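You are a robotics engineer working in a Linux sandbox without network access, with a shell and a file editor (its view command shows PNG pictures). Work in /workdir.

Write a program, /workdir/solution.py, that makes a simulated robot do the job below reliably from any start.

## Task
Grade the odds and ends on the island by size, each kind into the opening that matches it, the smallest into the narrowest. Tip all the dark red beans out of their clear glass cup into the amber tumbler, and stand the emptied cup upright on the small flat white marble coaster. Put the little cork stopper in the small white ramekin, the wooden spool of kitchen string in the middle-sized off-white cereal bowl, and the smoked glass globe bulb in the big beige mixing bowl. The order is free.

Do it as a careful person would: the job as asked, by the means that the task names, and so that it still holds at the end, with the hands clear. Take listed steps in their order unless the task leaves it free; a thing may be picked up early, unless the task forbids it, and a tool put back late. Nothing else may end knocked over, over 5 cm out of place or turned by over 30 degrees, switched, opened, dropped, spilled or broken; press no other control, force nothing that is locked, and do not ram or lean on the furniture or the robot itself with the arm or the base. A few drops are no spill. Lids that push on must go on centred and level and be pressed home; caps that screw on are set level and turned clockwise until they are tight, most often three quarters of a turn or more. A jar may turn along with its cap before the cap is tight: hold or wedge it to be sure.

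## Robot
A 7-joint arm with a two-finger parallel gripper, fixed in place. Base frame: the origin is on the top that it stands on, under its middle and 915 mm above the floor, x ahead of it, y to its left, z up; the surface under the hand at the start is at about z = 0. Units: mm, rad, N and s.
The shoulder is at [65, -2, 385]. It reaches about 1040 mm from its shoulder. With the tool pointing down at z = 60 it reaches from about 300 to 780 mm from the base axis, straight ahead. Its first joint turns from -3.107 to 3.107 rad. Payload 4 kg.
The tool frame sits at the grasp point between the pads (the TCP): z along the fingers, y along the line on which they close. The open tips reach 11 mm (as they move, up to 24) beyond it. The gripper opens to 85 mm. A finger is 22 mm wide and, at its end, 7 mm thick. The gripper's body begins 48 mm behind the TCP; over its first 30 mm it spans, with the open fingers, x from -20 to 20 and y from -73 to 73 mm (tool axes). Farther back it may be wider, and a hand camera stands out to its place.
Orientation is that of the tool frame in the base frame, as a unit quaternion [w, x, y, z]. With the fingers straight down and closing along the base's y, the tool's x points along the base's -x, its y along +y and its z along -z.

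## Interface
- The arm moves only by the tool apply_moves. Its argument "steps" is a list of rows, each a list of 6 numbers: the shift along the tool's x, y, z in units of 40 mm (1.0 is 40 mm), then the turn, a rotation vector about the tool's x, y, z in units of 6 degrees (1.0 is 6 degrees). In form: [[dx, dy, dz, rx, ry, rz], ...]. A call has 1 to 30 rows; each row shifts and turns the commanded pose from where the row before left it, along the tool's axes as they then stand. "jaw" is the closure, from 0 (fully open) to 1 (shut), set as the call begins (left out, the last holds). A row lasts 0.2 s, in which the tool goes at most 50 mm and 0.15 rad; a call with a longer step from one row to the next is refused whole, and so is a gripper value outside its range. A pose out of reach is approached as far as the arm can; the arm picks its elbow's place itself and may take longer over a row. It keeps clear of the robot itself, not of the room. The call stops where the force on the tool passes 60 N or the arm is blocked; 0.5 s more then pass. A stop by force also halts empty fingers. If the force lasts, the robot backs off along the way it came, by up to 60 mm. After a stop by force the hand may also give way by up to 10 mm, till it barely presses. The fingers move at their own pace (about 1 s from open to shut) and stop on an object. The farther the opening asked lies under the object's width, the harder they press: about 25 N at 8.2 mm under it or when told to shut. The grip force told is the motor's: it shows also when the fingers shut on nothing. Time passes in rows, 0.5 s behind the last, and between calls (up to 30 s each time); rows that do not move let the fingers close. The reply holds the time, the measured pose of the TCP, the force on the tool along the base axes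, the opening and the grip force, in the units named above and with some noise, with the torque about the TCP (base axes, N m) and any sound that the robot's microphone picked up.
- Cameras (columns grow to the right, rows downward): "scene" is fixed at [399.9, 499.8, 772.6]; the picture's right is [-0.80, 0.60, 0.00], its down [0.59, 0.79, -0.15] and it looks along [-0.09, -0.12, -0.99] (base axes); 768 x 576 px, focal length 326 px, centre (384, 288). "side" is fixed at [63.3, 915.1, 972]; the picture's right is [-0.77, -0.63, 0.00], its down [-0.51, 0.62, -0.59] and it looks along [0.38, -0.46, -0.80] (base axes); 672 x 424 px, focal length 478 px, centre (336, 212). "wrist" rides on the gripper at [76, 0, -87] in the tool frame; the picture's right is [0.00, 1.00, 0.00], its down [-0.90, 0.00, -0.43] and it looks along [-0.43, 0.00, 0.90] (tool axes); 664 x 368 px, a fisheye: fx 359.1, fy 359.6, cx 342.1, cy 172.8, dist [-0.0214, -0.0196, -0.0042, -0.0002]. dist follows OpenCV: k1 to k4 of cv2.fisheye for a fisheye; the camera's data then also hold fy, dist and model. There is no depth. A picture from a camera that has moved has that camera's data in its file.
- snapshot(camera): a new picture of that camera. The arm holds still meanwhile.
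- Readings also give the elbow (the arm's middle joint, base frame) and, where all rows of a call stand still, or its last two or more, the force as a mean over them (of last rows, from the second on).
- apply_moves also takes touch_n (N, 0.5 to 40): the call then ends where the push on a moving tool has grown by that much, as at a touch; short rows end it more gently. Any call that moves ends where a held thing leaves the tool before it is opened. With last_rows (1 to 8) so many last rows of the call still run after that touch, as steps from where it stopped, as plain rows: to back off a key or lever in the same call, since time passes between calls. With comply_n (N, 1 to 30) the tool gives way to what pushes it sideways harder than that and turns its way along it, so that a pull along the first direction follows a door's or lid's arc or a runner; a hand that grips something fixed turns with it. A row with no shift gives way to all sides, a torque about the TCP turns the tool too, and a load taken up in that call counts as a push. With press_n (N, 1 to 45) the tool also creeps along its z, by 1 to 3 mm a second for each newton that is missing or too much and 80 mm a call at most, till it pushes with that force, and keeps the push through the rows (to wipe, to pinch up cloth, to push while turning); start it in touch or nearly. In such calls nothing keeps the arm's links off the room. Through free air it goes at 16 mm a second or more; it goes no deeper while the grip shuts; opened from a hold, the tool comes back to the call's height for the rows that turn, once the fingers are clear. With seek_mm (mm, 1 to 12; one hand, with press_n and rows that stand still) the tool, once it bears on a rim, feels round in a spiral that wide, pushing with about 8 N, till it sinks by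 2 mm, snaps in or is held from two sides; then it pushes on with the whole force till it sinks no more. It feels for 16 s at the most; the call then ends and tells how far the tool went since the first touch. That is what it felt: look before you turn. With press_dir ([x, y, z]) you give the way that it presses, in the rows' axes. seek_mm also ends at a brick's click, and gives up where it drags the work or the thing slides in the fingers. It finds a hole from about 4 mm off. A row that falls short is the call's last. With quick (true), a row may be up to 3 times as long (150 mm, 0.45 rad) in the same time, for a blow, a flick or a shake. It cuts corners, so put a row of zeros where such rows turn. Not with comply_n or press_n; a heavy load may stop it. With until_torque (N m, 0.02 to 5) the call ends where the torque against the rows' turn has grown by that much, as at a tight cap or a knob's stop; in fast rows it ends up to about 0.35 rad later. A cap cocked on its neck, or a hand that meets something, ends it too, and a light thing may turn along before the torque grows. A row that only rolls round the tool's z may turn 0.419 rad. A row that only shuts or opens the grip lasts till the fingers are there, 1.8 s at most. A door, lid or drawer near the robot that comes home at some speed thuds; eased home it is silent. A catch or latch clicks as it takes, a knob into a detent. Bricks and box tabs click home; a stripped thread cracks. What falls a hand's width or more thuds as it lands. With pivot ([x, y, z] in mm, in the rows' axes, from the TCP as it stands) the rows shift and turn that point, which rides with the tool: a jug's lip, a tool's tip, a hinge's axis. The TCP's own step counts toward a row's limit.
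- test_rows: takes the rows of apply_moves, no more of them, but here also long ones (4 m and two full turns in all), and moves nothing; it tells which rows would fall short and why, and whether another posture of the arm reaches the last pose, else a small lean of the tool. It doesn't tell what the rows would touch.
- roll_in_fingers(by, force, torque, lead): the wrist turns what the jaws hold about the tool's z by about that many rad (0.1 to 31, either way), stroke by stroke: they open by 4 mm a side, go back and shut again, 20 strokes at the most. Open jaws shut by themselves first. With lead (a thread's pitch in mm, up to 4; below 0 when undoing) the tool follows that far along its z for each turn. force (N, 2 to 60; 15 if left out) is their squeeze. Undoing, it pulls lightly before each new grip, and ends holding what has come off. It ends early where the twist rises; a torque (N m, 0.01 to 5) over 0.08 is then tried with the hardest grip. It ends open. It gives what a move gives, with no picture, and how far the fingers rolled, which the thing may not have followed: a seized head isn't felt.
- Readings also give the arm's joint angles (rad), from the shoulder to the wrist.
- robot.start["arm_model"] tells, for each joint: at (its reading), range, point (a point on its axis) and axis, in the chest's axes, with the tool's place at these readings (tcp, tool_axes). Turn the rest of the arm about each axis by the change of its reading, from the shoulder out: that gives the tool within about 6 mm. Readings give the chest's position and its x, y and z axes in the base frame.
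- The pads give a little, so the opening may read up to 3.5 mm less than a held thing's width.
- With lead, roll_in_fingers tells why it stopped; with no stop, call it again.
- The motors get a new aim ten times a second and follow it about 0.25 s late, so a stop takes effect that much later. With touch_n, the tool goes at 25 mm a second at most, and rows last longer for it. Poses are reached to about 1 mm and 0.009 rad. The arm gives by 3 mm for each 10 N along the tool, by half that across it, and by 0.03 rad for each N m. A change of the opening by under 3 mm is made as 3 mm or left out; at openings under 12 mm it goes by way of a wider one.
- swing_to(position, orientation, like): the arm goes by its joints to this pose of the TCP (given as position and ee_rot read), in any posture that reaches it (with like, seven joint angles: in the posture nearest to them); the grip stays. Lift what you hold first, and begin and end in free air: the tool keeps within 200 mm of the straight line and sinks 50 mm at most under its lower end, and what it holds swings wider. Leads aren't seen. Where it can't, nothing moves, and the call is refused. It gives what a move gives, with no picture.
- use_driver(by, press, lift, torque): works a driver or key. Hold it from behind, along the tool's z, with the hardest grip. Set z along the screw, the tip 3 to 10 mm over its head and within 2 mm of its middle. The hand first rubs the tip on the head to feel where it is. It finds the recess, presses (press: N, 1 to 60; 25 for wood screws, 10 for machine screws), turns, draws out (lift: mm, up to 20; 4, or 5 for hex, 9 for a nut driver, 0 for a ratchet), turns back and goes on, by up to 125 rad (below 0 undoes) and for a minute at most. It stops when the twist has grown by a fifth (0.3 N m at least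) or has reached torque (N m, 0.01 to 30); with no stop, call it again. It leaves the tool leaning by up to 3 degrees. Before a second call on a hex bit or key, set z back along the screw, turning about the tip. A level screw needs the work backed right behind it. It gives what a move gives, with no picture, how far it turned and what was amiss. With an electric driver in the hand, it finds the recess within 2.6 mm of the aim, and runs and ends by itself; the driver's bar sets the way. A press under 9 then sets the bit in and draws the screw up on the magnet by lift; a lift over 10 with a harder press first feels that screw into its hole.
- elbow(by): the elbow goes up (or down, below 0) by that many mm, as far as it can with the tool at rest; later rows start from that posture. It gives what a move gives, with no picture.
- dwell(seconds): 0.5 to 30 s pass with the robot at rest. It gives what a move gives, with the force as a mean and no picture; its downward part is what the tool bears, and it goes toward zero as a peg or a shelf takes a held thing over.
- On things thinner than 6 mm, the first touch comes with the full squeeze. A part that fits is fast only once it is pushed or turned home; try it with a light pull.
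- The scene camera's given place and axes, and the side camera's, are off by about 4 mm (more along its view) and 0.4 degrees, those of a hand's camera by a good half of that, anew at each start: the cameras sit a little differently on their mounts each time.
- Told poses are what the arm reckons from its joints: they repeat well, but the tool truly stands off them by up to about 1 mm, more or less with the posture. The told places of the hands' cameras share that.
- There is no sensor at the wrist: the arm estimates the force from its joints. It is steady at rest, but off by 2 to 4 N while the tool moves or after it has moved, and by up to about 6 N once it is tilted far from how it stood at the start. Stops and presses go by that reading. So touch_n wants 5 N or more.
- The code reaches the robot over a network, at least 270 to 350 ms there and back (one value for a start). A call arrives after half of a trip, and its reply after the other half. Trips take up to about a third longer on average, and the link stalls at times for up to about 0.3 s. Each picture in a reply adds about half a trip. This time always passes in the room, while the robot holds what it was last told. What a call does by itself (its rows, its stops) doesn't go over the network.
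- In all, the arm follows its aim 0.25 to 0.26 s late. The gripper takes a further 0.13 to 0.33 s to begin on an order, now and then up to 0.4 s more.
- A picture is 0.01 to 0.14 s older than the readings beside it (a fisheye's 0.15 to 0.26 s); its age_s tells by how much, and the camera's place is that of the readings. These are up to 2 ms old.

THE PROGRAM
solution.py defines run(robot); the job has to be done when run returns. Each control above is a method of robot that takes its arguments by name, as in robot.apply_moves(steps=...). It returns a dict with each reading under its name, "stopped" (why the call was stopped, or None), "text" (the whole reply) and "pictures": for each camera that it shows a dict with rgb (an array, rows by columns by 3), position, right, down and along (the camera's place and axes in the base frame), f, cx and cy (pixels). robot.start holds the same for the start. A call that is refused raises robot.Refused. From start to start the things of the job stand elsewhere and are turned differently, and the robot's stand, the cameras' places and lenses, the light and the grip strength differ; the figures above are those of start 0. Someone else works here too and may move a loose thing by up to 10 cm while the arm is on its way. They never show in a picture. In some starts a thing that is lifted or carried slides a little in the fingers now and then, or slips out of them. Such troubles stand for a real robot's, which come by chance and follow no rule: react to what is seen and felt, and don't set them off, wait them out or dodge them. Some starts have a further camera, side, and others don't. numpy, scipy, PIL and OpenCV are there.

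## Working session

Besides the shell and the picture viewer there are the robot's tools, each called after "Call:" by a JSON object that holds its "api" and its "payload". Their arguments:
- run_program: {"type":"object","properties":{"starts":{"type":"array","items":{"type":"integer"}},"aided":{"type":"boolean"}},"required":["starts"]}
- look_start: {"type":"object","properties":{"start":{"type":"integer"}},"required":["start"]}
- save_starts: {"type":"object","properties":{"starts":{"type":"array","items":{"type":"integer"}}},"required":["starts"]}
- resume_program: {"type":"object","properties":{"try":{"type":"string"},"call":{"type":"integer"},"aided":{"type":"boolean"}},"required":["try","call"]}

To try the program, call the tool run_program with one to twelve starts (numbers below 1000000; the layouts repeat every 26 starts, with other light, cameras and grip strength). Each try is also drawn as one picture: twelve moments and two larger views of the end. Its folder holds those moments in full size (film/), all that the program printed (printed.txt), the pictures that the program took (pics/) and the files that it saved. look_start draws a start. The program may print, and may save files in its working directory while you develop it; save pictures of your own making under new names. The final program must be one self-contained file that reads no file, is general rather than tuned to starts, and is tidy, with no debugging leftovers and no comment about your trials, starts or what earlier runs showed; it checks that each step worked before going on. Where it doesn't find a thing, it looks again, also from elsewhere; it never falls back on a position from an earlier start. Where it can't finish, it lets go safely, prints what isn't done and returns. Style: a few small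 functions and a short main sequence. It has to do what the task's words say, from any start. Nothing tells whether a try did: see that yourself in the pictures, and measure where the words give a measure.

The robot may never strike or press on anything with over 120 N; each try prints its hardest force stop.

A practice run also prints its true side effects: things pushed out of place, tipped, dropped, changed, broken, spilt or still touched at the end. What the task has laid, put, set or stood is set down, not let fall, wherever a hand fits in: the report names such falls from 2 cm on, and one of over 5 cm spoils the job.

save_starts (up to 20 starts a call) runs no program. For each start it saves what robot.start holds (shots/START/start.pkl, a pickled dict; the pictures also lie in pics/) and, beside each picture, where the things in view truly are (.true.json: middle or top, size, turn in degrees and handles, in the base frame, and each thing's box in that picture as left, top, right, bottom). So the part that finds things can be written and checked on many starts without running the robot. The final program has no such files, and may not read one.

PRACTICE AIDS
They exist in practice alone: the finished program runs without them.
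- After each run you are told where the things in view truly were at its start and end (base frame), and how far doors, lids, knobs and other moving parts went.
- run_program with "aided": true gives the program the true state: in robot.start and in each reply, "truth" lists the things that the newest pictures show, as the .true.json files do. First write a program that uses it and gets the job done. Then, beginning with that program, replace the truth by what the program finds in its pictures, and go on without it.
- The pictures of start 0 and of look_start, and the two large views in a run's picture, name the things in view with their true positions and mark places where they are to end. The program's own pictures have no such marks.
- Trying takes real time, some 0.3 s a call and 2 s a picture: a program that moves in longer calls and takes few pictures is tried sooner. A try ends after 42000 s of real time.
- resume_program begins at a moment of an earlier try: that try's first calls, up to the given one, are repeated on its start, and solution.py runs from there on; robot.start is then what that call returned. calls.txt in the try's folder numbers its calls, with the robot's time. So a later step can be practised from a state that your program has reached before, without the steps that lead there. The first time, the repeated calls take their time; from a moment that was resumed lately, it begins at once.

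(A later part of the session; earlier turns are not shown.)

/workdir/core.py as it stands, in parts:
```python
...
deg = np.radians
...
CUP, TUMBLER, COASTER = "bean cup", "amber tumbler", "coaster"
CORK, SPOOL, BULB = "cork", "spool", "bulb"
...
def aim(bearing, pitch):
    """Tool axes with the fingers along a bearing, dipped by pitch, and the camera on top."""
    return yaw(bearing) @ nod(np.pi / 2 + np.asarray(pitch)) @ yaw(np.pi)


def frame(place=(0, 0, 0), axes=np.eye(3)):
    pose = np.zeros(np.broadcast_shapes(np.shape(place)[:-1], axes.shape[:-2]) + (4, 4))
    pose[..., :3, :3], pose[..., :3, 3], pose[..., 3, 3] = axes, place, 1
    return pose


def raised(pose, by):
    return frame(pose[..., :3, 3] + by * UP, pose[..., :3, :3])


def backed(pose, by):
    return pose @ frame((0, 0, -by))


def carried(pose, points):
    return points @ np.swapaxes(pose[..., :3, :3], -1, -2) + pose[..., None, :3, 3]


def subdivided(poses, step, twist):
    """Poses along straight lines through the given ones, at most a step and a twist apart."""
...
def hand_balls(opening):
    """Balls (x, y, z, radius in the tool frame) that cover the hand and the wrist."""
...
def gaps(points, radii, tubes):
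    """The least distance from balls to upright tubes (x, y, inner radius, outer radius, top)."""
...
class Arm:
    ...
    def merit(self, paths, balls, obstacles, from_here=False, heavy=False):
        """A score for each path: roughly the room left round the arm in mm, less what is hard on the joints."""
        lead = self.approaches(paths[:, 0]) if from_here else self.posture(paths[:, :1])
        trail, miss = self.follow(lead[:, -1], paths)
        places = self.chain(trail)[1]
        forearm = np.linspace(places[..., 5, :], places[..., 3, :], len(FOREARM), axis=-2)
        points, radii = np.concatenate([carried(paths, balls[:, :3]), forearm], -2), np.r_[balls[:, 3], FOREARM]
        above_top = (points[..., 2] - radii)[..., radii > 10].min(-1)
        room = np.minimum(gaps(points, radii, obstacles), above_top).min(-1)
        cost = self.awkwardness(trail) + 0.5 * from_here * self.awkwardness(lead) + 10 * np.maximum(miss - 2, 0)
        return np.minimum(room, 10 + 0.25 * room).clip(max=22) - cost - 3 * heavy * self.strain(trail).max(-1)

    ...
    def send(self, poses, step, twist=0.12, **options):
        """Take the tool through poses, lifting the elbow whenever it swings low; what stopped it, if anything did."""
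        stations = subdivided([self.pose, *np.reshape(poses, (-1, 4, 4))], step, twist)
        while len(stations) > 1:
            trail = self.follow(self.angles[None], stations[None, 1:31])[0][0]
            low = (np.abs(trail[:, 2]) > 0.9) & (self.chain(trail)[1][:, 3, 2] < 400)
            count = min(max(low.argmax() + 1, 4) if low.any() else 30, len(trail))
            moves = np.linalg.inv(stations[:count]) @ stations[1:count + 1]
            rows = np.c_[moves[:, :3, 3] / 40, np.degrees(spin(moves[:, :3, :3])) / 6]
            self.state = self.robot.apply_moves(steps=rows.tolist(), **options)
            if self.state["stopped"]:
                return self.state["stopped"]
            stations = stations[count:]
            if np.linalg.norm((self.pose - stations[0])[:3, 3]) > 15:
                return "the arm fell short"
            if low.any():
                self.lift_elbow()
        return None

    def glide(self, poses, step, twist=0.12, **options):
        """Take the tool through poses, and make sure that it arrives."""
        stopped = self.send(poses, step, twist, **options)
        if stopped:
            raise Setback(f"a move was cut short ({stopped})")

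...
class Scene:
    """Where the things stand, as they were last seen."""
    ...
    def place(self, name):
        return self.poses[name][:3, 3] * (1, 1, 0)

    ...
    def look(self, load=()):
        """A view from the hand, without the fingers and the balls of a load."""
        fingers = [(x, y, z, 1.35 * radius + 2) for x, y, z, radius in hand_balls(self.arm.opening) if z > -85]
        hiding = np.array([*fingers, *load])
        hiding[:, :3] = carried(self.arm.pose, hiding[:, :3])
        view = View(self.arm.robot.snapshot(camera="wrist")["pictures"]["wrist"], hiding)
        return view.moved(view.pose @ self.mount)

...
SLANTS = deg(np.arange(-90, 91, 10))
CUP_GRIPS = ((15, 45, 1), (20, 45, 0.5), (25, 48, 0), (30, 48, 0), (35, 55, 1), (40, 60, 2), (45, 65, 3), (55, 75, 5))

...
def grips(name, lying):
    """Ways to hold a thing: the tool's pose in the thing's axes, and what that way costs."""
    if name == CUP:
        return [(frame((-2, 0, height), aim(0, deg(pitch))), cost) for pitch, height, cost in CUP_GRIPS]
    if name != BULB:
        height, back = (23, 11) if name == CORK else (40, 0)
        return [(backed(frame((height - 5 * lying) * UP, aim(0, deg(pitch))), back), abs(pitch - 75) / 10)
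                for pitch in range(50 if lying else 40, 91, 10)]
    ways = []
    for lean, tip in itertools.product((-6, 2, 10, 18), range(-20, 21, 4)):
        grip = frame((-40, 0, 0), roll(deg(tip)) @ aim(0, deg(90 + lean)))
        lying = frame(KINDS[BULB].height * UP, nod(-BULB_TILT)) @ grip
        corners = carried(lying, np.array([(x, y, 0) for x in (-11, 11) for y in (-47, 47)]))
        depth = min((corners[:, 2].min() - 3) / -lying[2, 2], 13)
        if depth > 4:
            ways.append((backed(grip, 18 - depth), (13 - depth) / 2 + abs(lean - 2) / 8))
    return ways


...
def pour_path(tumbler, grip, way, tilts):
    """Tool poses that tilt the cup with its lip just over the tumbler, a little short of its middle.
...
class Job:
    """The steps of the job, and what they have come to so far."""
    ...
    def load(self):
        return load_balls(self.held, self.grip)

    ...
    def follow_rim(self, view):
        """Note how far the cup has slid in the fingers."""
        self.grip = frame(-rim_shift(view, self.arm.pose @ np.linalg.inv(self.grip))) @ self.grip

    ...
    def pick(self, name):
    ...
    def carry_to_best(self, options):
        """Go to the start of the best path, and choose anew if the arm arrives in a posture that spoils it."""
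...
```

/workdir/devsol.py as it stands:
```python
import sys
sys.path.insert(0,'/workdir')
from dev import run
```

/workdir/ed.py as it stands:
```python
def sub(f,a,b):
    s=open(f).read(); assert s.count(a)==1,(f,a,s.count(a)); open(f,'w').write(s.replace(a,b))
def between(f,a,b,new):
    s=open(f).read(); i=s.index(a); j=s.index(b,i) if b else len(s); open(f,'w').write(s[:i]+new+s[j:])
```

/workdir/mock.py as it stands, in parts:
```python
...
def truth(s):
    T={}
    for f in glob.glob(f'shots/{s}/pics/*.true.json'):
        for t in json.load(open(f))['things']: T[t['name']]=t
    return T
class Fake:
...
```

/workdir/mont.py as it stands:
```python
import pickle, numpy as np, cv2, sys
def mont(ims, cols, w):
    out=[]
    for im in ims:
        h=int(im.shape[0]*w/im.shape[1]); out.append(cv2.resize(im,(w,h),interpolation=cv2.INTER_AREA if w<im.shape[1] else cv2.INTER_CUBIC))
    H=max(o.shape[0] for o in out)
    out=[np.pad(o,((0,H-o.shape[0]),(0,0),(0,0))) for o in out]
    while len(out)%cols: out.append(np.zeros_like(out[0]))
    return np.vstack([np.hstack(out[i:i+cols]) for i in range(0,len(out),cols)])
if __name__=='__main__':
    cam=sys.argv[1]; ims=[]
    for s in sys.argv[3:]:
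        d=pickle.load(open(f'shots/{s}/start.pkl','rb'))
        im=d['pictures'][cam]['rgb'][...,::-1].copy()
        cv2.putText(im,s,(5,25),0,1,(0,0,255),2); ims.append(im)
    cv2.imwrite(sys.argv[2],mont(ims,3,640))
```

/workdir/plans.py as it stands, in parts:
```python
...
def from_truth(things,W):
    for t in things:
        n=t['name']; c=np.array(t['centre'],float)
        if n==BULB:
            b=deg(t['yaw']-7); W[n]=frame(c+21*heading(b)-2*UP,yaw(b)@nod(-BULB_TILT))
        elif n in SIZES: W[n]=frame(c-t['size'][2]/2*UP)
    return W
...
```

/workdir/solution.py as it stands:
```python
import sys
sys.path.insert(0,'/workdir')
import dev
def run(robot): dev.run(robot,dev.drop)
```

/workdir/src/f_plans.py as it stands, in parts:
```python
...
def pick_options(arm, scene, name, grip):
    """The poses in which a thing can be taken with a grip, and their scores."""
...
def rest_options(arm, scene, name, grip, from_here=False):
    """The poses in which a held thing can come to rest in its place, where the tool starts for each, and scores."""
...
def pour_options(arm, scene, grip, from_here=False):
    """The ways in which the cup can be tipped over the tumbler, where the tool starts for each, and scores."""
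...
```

Call:
{"api": "run_program", "payload": {"starts": [117,102,121,110], "aided": true}}

```text
start 117: the program ran to its end; ended at 462 s after 212 calls; force stops 0; side effects: none; picture: runs/020_start117/film.png
truly, at the start (base frame, mm): bean cup middle [522.0, 633.0, 50.0], turned -137.0 degrees; amber tumbler middle [733.0, 228.0, 50.0], turned -49.0 degrees; marble coaster middle [603.0, 500.0, 4.0], turned -86.0 degrees; cork stopper middle [618.0, 244.0, 17.0], turned -126.0 degrees; ramekin middle [612.0, 100.0, 20.0], turned 125.0 degrees; kitchen string spool middle [501.0, 422.0, 30.0], turned 93.0 degrees; cereal bowl middle [492.0, 24.0, 30.0], turned 41.0 degrees; smoked globe bulb middle [340.0, 594.0, 44.0], turned -37.0 degrees; mixing bowl middle [354.0, 164.0, 45.0], turned 40.0 degrees
truly, at the end (base frame, mm): bean cup middle [601.0, 415.0, 58.0], turned -104.0 degrees; amber tumbler middle [733.0, 228.0, 50.0], turned -49.0 degrees; marble coaster middle [602.0, 414.0, 4.0], turned -87.0 degrees; cork stopper middle [612.0, 98.0, 18.0], turned 86.0 degrees; ramekin middle [612.0, 100.0, 20.0], turned 125.0 degrees; kitchen string spool middle [490.0, 25.0, 35.0], turned -168.0 degrees; cereal bowl middle [491.0, 24.0, 30.0], turned 42.0 degrees; smoked globe bulb middle [348.0, 150.0, 53.0], turned -72.0 degrees; mixing bowl middle [354.0, 164.0, 45.0], turned 40.0 degrees
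truly, parts that move: baking cabinet right drawer slides from 0 (shut) to 460 (open) mm: 0 at the start, 0 to 0 on the way, 0 at the end

start 102: the program ran to its end; ended at 450 s after 218 calls; force stops 0; side effects: none; picture: runs/020_start102/film.png
truly, at the start (base frame, mm): bean cup middle [731.0, 603.0, 50.0], turned 154.0 degrees; amber tumbler middle [638.0, 532.0, 50.0], turned -77.0 degrees; marble coaster middle [854.0, 365.0, 4.0], turned -101.0 degrees; cork stopper middle [610.0, 433.0, 17.0], turned 6.0 degrees; ramekin middle [564.0, 161.0, 20.0], turned 154.0 degrees; kitchen string spool middle [547.0, 344.0, 30.0], turned 153.0 degrees; cereal bowl middle [467.0, 59.0, 30.0], turned 46.0 degrees; smoked globe bulb middle [292.0, 602.0, 44.0], turned -33.0 degrees; mixing bowl middle [325.0, 256.0, 45.0], turned -43.0 degrees; slotted wooden block middle [94.0, 310.0, 85.0], turned -43.0 degrees
truly, at the end (base frame, mm): bean cup middle [854.0, 367.0, 58.0], turned 107.0 degrees; amber tumbler middle [625.0, 517.0, 50.0], turned -72.0 degrees; marble coaster middle [854.0, 365.0, 4.0], turned -101.0 degrees; cork stopper middle [564.0, 161.0, 18.0], turned -67.0 degrees; ramekin middle [564.0, 161.0, 20.0], turned 154.0 degrees; kitchen string spool middle [467.0, 59.0, 37.0], turned 2.0 degrees; cereal bowl middle [467.0, 59.0, 30.0], turned 46.0 degrees; smoked globe bulb middle [325.0, 244.0, 53.0], turned -42.0 degrees; mixing bowl middle [325.0, 256.0, 45.0], turned -43.0 degrees
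truly, parts that move: baking cabinet right drawer slides from 0 (shut) to 460 (open) mm: 0 at the start, 0 to 0 on the way, 0 at the end

start 121: the program ran to its end; ended at 426 s after 205 calls; force stops 0; side effects: none; picture: runs/020_start121/film.png
truly, at the start (base frame, mm): bean cup middle [783.0, 577.0, 50.0], turned -178.0 degrees; amber tumbler middle [863.0, 368.0, 50.0], turned -63.0 degrees; marble coaster middle [710.0, 423.0, 4.0], turned -126.0 degrees; cork stopper middle [584.0, 341.0, 17.0], turned 41.0 degrees; ramekin middle [706.0, 240.0, 20.0], turned 67.0 degrees; kitchen string spool middle [568.0, 488.0, 30.0], turned 14.0 degrees; cereal bowl middle [518.0, 82.0, 30.0], turned 3.0 degrees; smoked globe bulb middle [286.0, 614.0, 44.0], turned -29.0 degrees; mixing bowl middle [346.0, 271.0, 45.0], turned -39.0 degrees; slotted wooden block middle [111.0, 308.0, 85.0], turned -39.0 degrees
truly, at the end (base frame, mm): bean cup middle [710.0, 424.0, 58.0], turned 176.0 degrees; amber tumbler middle [863.0, 368.0, 50.0], turned -63.0 degrees; marble coaster middle [710.0, 423.0, 4.0], turned -126.0 degrees; cork stopper middle [709.0, 240.0, 18.0], turned 113.0 degrees; ramekin middle [706.0, 240.0, 20.0], turned 67.0 degrees; kitchen string spool middle [516.0, 80.0, 35.0], turned 60.0 degrees; cereal bowl middle [518.0, 82.0, 30.0], turned 3.0 degrees; smoked globe bulb middle [350.0, 266.0, 51.0], turned -12.0 degrees; mixing bowl middle [346.0, 271.0, 45.0], turned -39.0 degrees
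truly, parts that move: baking cabinet right drawer slides from 0 (shut) to 460 (open) mm: 0 at the start, 0 to 0 on the way, 0 at the end

start 110: the program ran to its end; ended at 559 s after 261 calls; force stops 0; side effects: none; picture: runs/020_start110/film.png
truly, at the start (base frame, mm): bean cup middle [928.0, -113.0, 50.0], turned -176.0 degrees; amber tumbler middle [459.0, -487.0, 50.0], turned 73.0 degrees; marble coaster middle [717.0, -422.0, 4.0], turned -159.0 degrees; cork stopper middle [654.0, -287.0, 17.0], turned -103.0 degrees; ramekin middle [535.0, -362.0, 20.0], turned -160.0 degrees; kitchen string spool middle [759.0, 29.0, 30.0], turned -113.0 degrees; cereal bowl middle [284.0, -469.0, 30.0], turned 119.0 degrees; smoked globe bulb middle [589.0, 122.0, 44.0], turned -77.0 degrees; mixing bowl middle [288.0, -185.0, 45.0], turned 178.0 degrees
truly, at the end (base frame, mm): bean cup middle [719.0, -423.0, 58.0], turned 136.0 degrees; amber tumbler middle [459.0, -487.0, 50.0], turned 73.0 degrees; marble coaster middle [717.0, -422.0, 4.0], turned -159.0 degrees; cork stopper middle [535.0, -361.0, 18.0], turned -126.0 degrees; ramekin middle [535.0, -362.0, 20.0], turned -160.0 degrees; kitchen string spool middle [283.0, -471.0, 35.0], turned 166.0 degrees; cereal bowl middle [284.0, -469.0, 30.0], turned 119.0 degrees; smoked globe bulb middle [286.0, -173.0, 51.0], turned -172.0 degrees; mixing bowl middle [288.0, -185.0, 45.0], turned 178.0 degrees
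truly, parts that move: baking cabinet right drawer slides from 0 (shut) to 460 (open) mm: 0 at the start, 0 to 0 on the way, 0 at the end
```

```bash
cd /workdir && python lg.py 020
```

```text
102 S9:2 ok 38 bulb 5 ok 40 bulb 5 75.1>75.1@63 t-2/75.1 bulb✓27 57.2>57.2@80 «SOUND 61 heard: thud» 0.0 «spool: the spool is not in the fingers» 0.0 S8:2 59.3>59.3@70 t0/59.3 spool✓0 23.9>23.9@70 «SOUND 120 heard: thud» 0.0 «cork: the cork is not in the fingers» 0.0 S7:3 24.4>24.4@70 t1/24.4 cork✓0 75.9 «MOVED amber tumbler [638.0, 532.0, 50.0] [623.0, 516.0, 51.0] 2 tcp [696.1, 569.3, 75.1]»>75.9@45 «bean cup: the amber tumbler is not where it was» 75.9 P t4/75.9 bean✓2 «elbow 314 []» «end 449.5 1170»
110 S9:4 71.1 «STOP 44 stopped in row 5: the held thing left the tool; the commanded pose is now the measured one [589.9, 142.5, 110.5] [-1.2, -0.1, 1.5]» «bulb: a move was cut short (stopped in row 5: the held thing left the tool; the commanded pose is now the measured one)» 0.0 S9:4 70.3>70.3@65 t8/62.3 bulb✓21 55.9>55.9@70 «SOUND 114 heard: thud» 0.0 «spool: the spool is not in the fingers» 0.0 S8:3 55.5>55.5@60 t10/55.1 spool✓2 23.9>23.9@80 «SOUND 175 heard: thud» 0.0 «cork: the cork is not in the fingers» 0.0 S7:3 23.9>23.9@80 t1/23.9 cork✓1 74.1>74.1@30 P t3/73.7 bean✓2 «elbow 402 []» «end 558.8 1398»
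117 S9:2 74.1>74.1@64 t-2/74.1 bulb✓31 «MOVED coaster [603.0, 500.0, 4.0] [603.0, 440.0, 4.0] 0 tcp [500.7, 419.9, 40.4]» «MOVED coaster [603.0, 440.0, 4.0] [602.0, 414.0, 4.0] 0 tcp [501.0, 420.4, 40.9]» 59.5>59.5@70 «SOUND 63 heard: thud» 0.0 «spool: the spool is not in the fingers» 0.0 S8:9 56.1>56.1@60 t1/56.1 spool✓1 23.9>23.9@70 «SOUND 121 heard: thud» 0.0 «cork: the cork is not in the fingers» 0.0 S7:2 23.6>23.6@60 t1/23.6 cork✓2 74.1>74.1@30 «off 192 pour [ 4.5  3.7 -1.7] [-0.1  1.5  0.1  0.8 -1.6  1.6 -0.2]» P t2/74.1 bean✓1 «elbow 413 []» «end 461.9 1152»
121 S9:4 70.4>70.4@73 t-4/69.2 bulb✓23 57.5>57.5@70 «SOUND 62 heard: thud» 0.0 «spool: the spool is not in the fingers» 0.0 S8:5 55.6>55.6@70 t-0/55.6 spool✓3 23.9>23.9@80 «SOUND 120 heard: thud» 0.0 «cork: the cork is not in the fingers» 0.0 S7:7 ok 154 cork 5 ok 156 cork 5 «MOVED cork [639.0, 261.0, 11.0] [642.0, 265.0, 11.0] 86 tcp [636.1, 266.3, 33.8]» 23.9>23.9@80 t1/23.9 cork✓3 ok 170 bean cup 5 75.2>75.2@29 «off 187 pour [ 0.6  0.9 -5.4] [-0.   1.6 -0.7  0.7 -1.3  0.8 -0.2]» P t2/75.2 bean✓1 «elbow 358 []» «end 425.2 1097»
```

```bash
cd /workdir && cp devsol.py solution.py && cat > last.py <<'E'
import pickle,cv2,sys,glob
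from mont import mont
ims=[]
for d in sorted(glob.glob(f'runs/{sys.argv[1]}_*')):
    n,c,r=pickle.load(open(d+'/shots.pkl','rb'))[-1]; im=cv2.imdecode(r['pictures'][c]['rgb'],1); cv2.putText(im,d.split('start')[1],(5,25),0,.8,(0,0,255),2); ims.append(im[:300,60:620])
import numpy as np
while len(ims)%3: ims.append(ims[0]*0)
cv2.imwrite('v/a.png',np.vstack([np.hstack(ims[i:i+3]) for i in range(0,len(ims),3)]))
E
python last.py 020
cat > e21.py <<'E'
from mock import *
k=int(sys.argv[1]); W=from_truth(truth(k).values(),{}); R=Fake(k); arm=Arm(R); sc=Scene(arm); sc.poses={n:W[n] for n in KINDS if n not in(BULB,SPOOL,CORK)}
for p in (15,25,35,40,45,50,55):
    for h in (45,55,65,75,85):
        for back in (0,8):
            g=backed(frame((-2,0,h),aim(0,deg(p))),back)
            hb=hand_balls(75); own=gaps(carried(g,hb[hb[:,2]<-45,:3]),hb[hb[:,2]<-45,3],[(0,0,35,39,100)])
            print(f'{p},{h},{back} own{own:.0f}: {pick_options(arm,sc,CUP,g)[1].max():.0f} {pour_options(arm,sc,g)[2].max():.0f} {rest_options(arm,sc,CUP,g)[2].max():.0f}',end=' | ')
    print()
E
python e21.py 24; grep -n "rest_options(arm, scene, name, grip)\[" src/f_plans.py
```

```text
15,45,0 own9: -35 15 16 | 15,45,8 own16: -34 15 16 | 15,55,0 own9: -34 12 18 | 15,55,8 own16: -32 13 19 | 15,65,0 own9: -27 9 21 | 15,65,8 own16: -28 11 21 | 15,75,0 own9: -22 2 22 | 15,75,8 own16: -21 8 22 | 15,85,0 own9: -14 1 22 | 15,85,8 own16: -14 6 22 | 
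25,45,0 own5: -30 15 20 | 25,45,8 own12: -26 15 21 | 25,55,0 own5: -22 12 22 | 25,55,8 own12: -24 13 22 | 25,65,0 own5: -20 10 22 | 25,65,8 own12: -18 11 22 | 25,75,0 own5: -12 3 22 | 25,75,8 own12: -11 7 22 | 25,85,0 own8: -3 1 22 | 25,85,8 own15: -5 5 22 | 
35,45,0 own1: -21 14 22 | 35,45,8 own7: -20 14 22 | 35,55,0 own1: -17 12 22 | 35,55,8 own7: -14 13 22 | 35,65,0 own1: -10 11 22 | 35,65,8 own7: -7 11 22 | 35,75,0 own3: -1 3 22 | 35,75,8 own10: -3 6 22 | 35,85,0 own9: 5 0 22 | 35,85,8 own16: 5 4 22 | 
40,45,0 own-2: -17 13 22 | 40,45,8 own3: -16 14 22 | 40,55,0 own-2: -11 12 22 | 40,55,8 own3: -8 12 22 | 40,65,0 own-2: -7 10 22 | 40,65,8 own5: -4 10 22 | 40,75,0 own3: 2 4 22 | 40,75,8 own10: 1 6 22 | 40,85,0 own10: 7 -0 22 | 40,85,8 own17: 8 3 22 | 
45,45,0 own-5: -12 12 21 | 45,45,8 own-0: -10 12 22 | 45,55,0 own-5: -9 8 22 | 45,55,8 own0: -8 10 22 | 45,65,0 own-3: -4 5 22 | 45,65,8 own4: -3 5 22 | 45,75,0 own3: 3 -1 22 | 45,75,8 own11: 4 -0 22 | 45,85,0 own12: 5 -8 22 | 45,85,8 own19: 11 -4 22 | 
50,45,0 own-8: -13 6 20 | 50,45,8 own-4: -11 8 21 | 50,55,0 own-8: -12 2 20 | 50,55,8 own-2: -10 4 21 | 50,65,0 own-4: -9 1 20 | 50,65,8 own4: -2 1 21 | 50,75,0 own5: 1 -2 21 | 50,75,8 own12: 8 -4 21 | 50,85,0 own14: 9 -6 21 | 50,85,8 own21: 12 -5 21 | 
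55,45,0 own-11: -26 -2 19 | 55,45,8 own-8: -18 3 19 | 55,55,0 own-10: -16 3 19 | 55,55,8 own-3: -8 4 19 | 55,65,0 own-3: -6 2 19 | 55,65,8 own5: 2 2 20 | 55,75,0 own6: 4 -4 19 | 55,75,8 own14: 7 -3 20 | 55,85,0 own16: 6 -9 19 | 55,85,8 own23: 10 -6 20 | 
99:            stages = [scores.max(), rest_options(arm, scene, name, grip)[1].max()]
```

View /workdir/v/a.png

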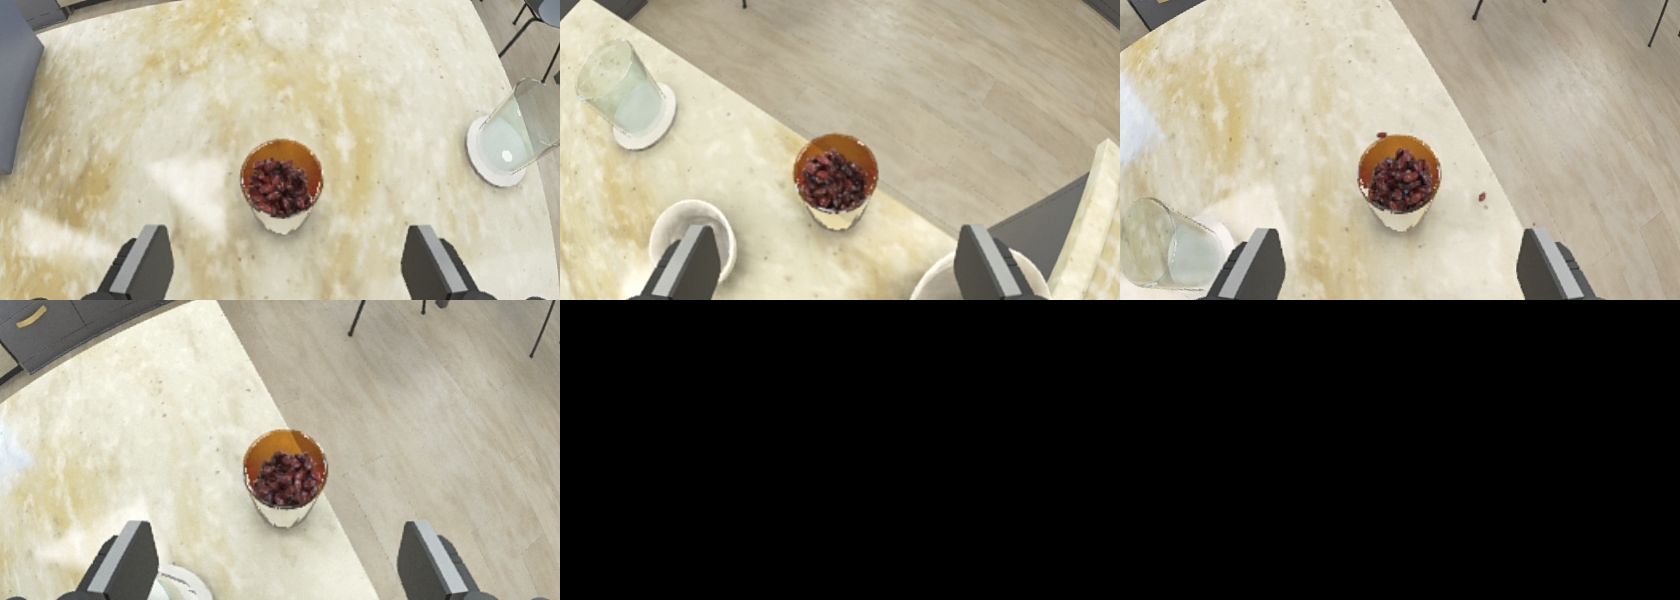

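```bash
cd /workdir && python - <<'E'
from ed import *
sub('src/f_plans.py','rest_options(arm, scene, name, grip)[1]','rest_options(arm, scene, name, grip)[2]')
sub('src/f_plans.py','CUP_GRIPS = ((15, 45, 1), (20, 45, 0.5), (25, 48, 0), (30, 48, 0), (35, 55, 1), (40, 60, 2), (45, 65, 3), (55, 75, 5))',
'''# Ways to hold the cup: pitch, height, how far short of its axis, and cost.
CUP_GRIPS = ((15, 45, 2, 1), (20, 45, 2, 0.5), (25, 48, 2, 0), (30, 48, 2, 0), (35, 55, 2, 1), (40, 65, 5, 2),
             (25, 70, 2, 3), (35, 78, 2, 3), (35, 88, 5, 4), (42, 86, 6, 4), (50, 81, 7, 5))''')
between('src/f_plans.py','        return [(frame((-2, 0, height)','    if name != BULB:','''        return [(frame((-short, 0, height), aim(0, deg(pitch))), cost) for pitch, height, short, cost in CUP_GRIPS]
''')
f='src/c_arm.py'
sub(f,'np.minimum(room, 10 + 0.25 * room).clip(max=22) - cost','np.interp(room, (-100, 4, 13, 48), (-200, 4, 13, 22)) - cost')
sub(f,'''        stations = subdivided([self.pose, *np.reshape(poses, (-1, 4, 4))], step, twist)
        while len(stations) > 1:
''','''        ahead = np.reshape(poses, (-1, 4, 4))
        while len(ahead):
            stations = subdivided([self.pose, *ahead], step, twist)
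''')
sub(f,'''            stations = stations[count:]
            if np.linalg.norm((self.pose - stations[0])[:3, 3]) > 15:''','''            ahead = stations[count + 1:]
            if np.linalg.norm((self.pose - stations[count])[:3, 3]) > 15:''')
E
python build.py
cat > px.py <<'E'
import sys
sys.path.insert(0,'/workdir')
import dev,core
from core import *
def setup(spy):
    job=Job(spy); job.in_doubt=False
    def sync():
        for n,t in spy.T.items():
            if n!=job.held: job.scene.poses[n]=frame(np.array(t['centre'])*(1,1,0))
    sync(); Scene.confirm=lambda *a,**k: sync()
    return job,sync
def film(spy):
    job,sync=setup(spy); arm,scene=job.arm,job.scene
    job.pick(CUP)
    way=job.carry_to_best(lambda: pour_options(arm,scene,job.grip,True)); print(np.degrees(way))
    path=lambda t: pour_path(scene.place(TUMBLER),job.grip,way,t)
    arm.glide(raised(path([54,63,72]),50),12,.05); arm.glide(path([72]),8); job.follow_rim(scene.look()); arm.glide(path(np.arange(73,85)),3)
    spy.shots.clear()
    for t in range(84,124,2):
        arm.glide(path(t+np.arange(.5,2.1,.5)),3); scene.look()
def go(robot,f):
    def g(spy): f(spy); spy.job.scene.poses.pop(TUMBLER,0)
    core.run=g; dev.run(robot)
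E
cat > solution.py <<'E'
import sys
sys.path.insert(0,'/workdir')
import px
def run(robot): px.go(robot,px.film)
E
```

```text
(no output)
```

Call:
{"api": "run_program", "payload": {"starts": [117,91], "aided": true}}

```text
start 117: the program ran to its end; ended at 75 s after 54 calls; force stops 0; side effects: bean cup tipped; bean cup is still touched; picture: runs/021_start117/film.png
truly, at the start (base frame, mm): bean cup middle [522.0, 633.0, 50.0], turned -137.0 degrees; amber tumbler middle [733.0, 228.0, 50.0], turned -49.0 degrees; marble coaster middle [603.0, 500.0, 4.0], turned -86.0 degrees; cork stopper middle [618.0, 244.0, 17.0], turned -126.0 degrees; ramekin middle [612.0, 100.0, 20.0], turned 125.0 degrees; kitchen string spool middle [501.0, 422.0, 30.0], turned 93.0 degrees; cereal bowl middle [492.0, 24.0, 30.0], turned 41.0 degrees; smoked globe bulb middle [340.0, 594.0, 44.0], turned -37.0 degrees; mixing bowl middle [354.0, 164.0, 45.0], turned 40.0 degrees
truly, at the end (base frame, mm): bean cup middle [714.0, 252.0, 167.0], turned -54.0 degrees; amber tumbler middle [733.0, 228.0, 50.0], turned -49.0 degrees; marble coaster middle [603.0, 500.0, 4.0], turned -86.0 degrees; cork stopper middle [618.0, 244.0, 17.0], turned -126.0 degrees; ramekin middle [612.0, 100.0, 20.0], turned 125.0 degrees; kitchen string spool middle [501.0, 422.0, 30.0], turned 93.0 degrees; cereal bowl middle [492.0, 24.0, 30.0], turned 41.0 degrees; smoked globe bulb middle [340.0, 594.0, 44.0], turned -37.0 degrees; mixing bowl middle [354.0, 164.0, 45.0], turned 40.0 degrees

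start 91: the program ran to its end; ended at 86 s after 53 calls; force stops 0; side effects: bean cup tipped; bean cup is still touched; picture: runs/021_start91/film.png
truly, at the start (base frame, mm): bean cup middle [522.0, 633.0, 50.0], turned -137.0 degrees; amber tumbler middle [733.0, 228.0, 50.0], turned -49.0 degrees; marble coaster middle [603.0, 500.0, 4.0], turned -86.0 degrees; cork stopper middle [618.0, 244.0, 17.0], turned -126.0 degrees; ramekin middle [612.0, 100.0, 20.0], turned 125.0 degrees; kitchen string spool middle [501.0, 422.0, 30.0], turned 93.0 degrees; cereal bowl middle [492.0, 24.0, 30.0], turned 41.0 degrees; smoked globe bulb middle [340.0, 594.0, 44.0], turned -37.0 degrees; mixing bowl middle [354.0, 164.0, 45.0], turned 40.0 degrees; slotted wooden block middle [123.0, 316.0, 85.0], turned -47.0 degrees
truly, at the end (base frame, mm): bean cup middle [737.0, 189.0, 168.0], turned -169.0 degrees; amber tumbler middle [733.0, 228.0, 50.0], turned -49.0 degrees; marble coaster middle [603.0, 500.0, 4.0], turned -86.0 degrees; cork stopper middle [618.0, 244.0, 17.0], turned -126.0 degrees; ramekin middle [612.0, 100.0, 20.0], turned 125.0 degrees; kitchen string spool middle [501.0, 422.0, 30.0], turned 93.0 degrees; cereal bowl middle [492.0, 24.0, 30.0], turned 41.0 degrees; smoked globe bulb middle [340.0, 594.0, 44.0], turned -37.0 degrees; mixing bowl middle [354.0, 164.0, 45.0], turned 40.0 degrees
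```

```bash
cd /workdir && cat runs/021_*/log.txt | grep -v "^ ok"; python - <<'E'
import pickle,cv2,numpy as np
ims=[]
for s in (117,91):
  for i,(n,c,r) in enumerate(pickle.load(open(f'runs/021_start{s}/shots.pkl','rb'))[:16]):
    im=cv2.resize(cv2.imdecode(r['pictures'][c]['rgb'],1),None,fx=.7,fy=.7,interpolation=cv2.INTER_AREA)[:230]; cv2.putText(im,str(86+2*i),(200,25),0,.8,(0,0,255),2); ims.append(im)
cv2.imwrite('v/a.png',np.vstack([np.hstack(ims[i:i+4]) for i in range(0,len(ims),4)]))
E
```

```text
 jaws 8 0 74.7
picked 9 bean cup 74.7 pitch 30 [ 0.5  1.2 -0.2  1.  -1.2  0.9  2. ]
[-65.  -46.3]
 rim 13 [-1.8  1.   0. ]
elbow 410 []
end 74.6 256
 jaws 7 0 75.2
picked 8 bean cup 75.2 pitch 30 [ 0.6  1.2  0.   1.   1.8 -1.  -1.1]
[50.  88.7]
 rim 12 [-5.5 -0.5  6. ]
elbow 424 []
end 85.1 299
```

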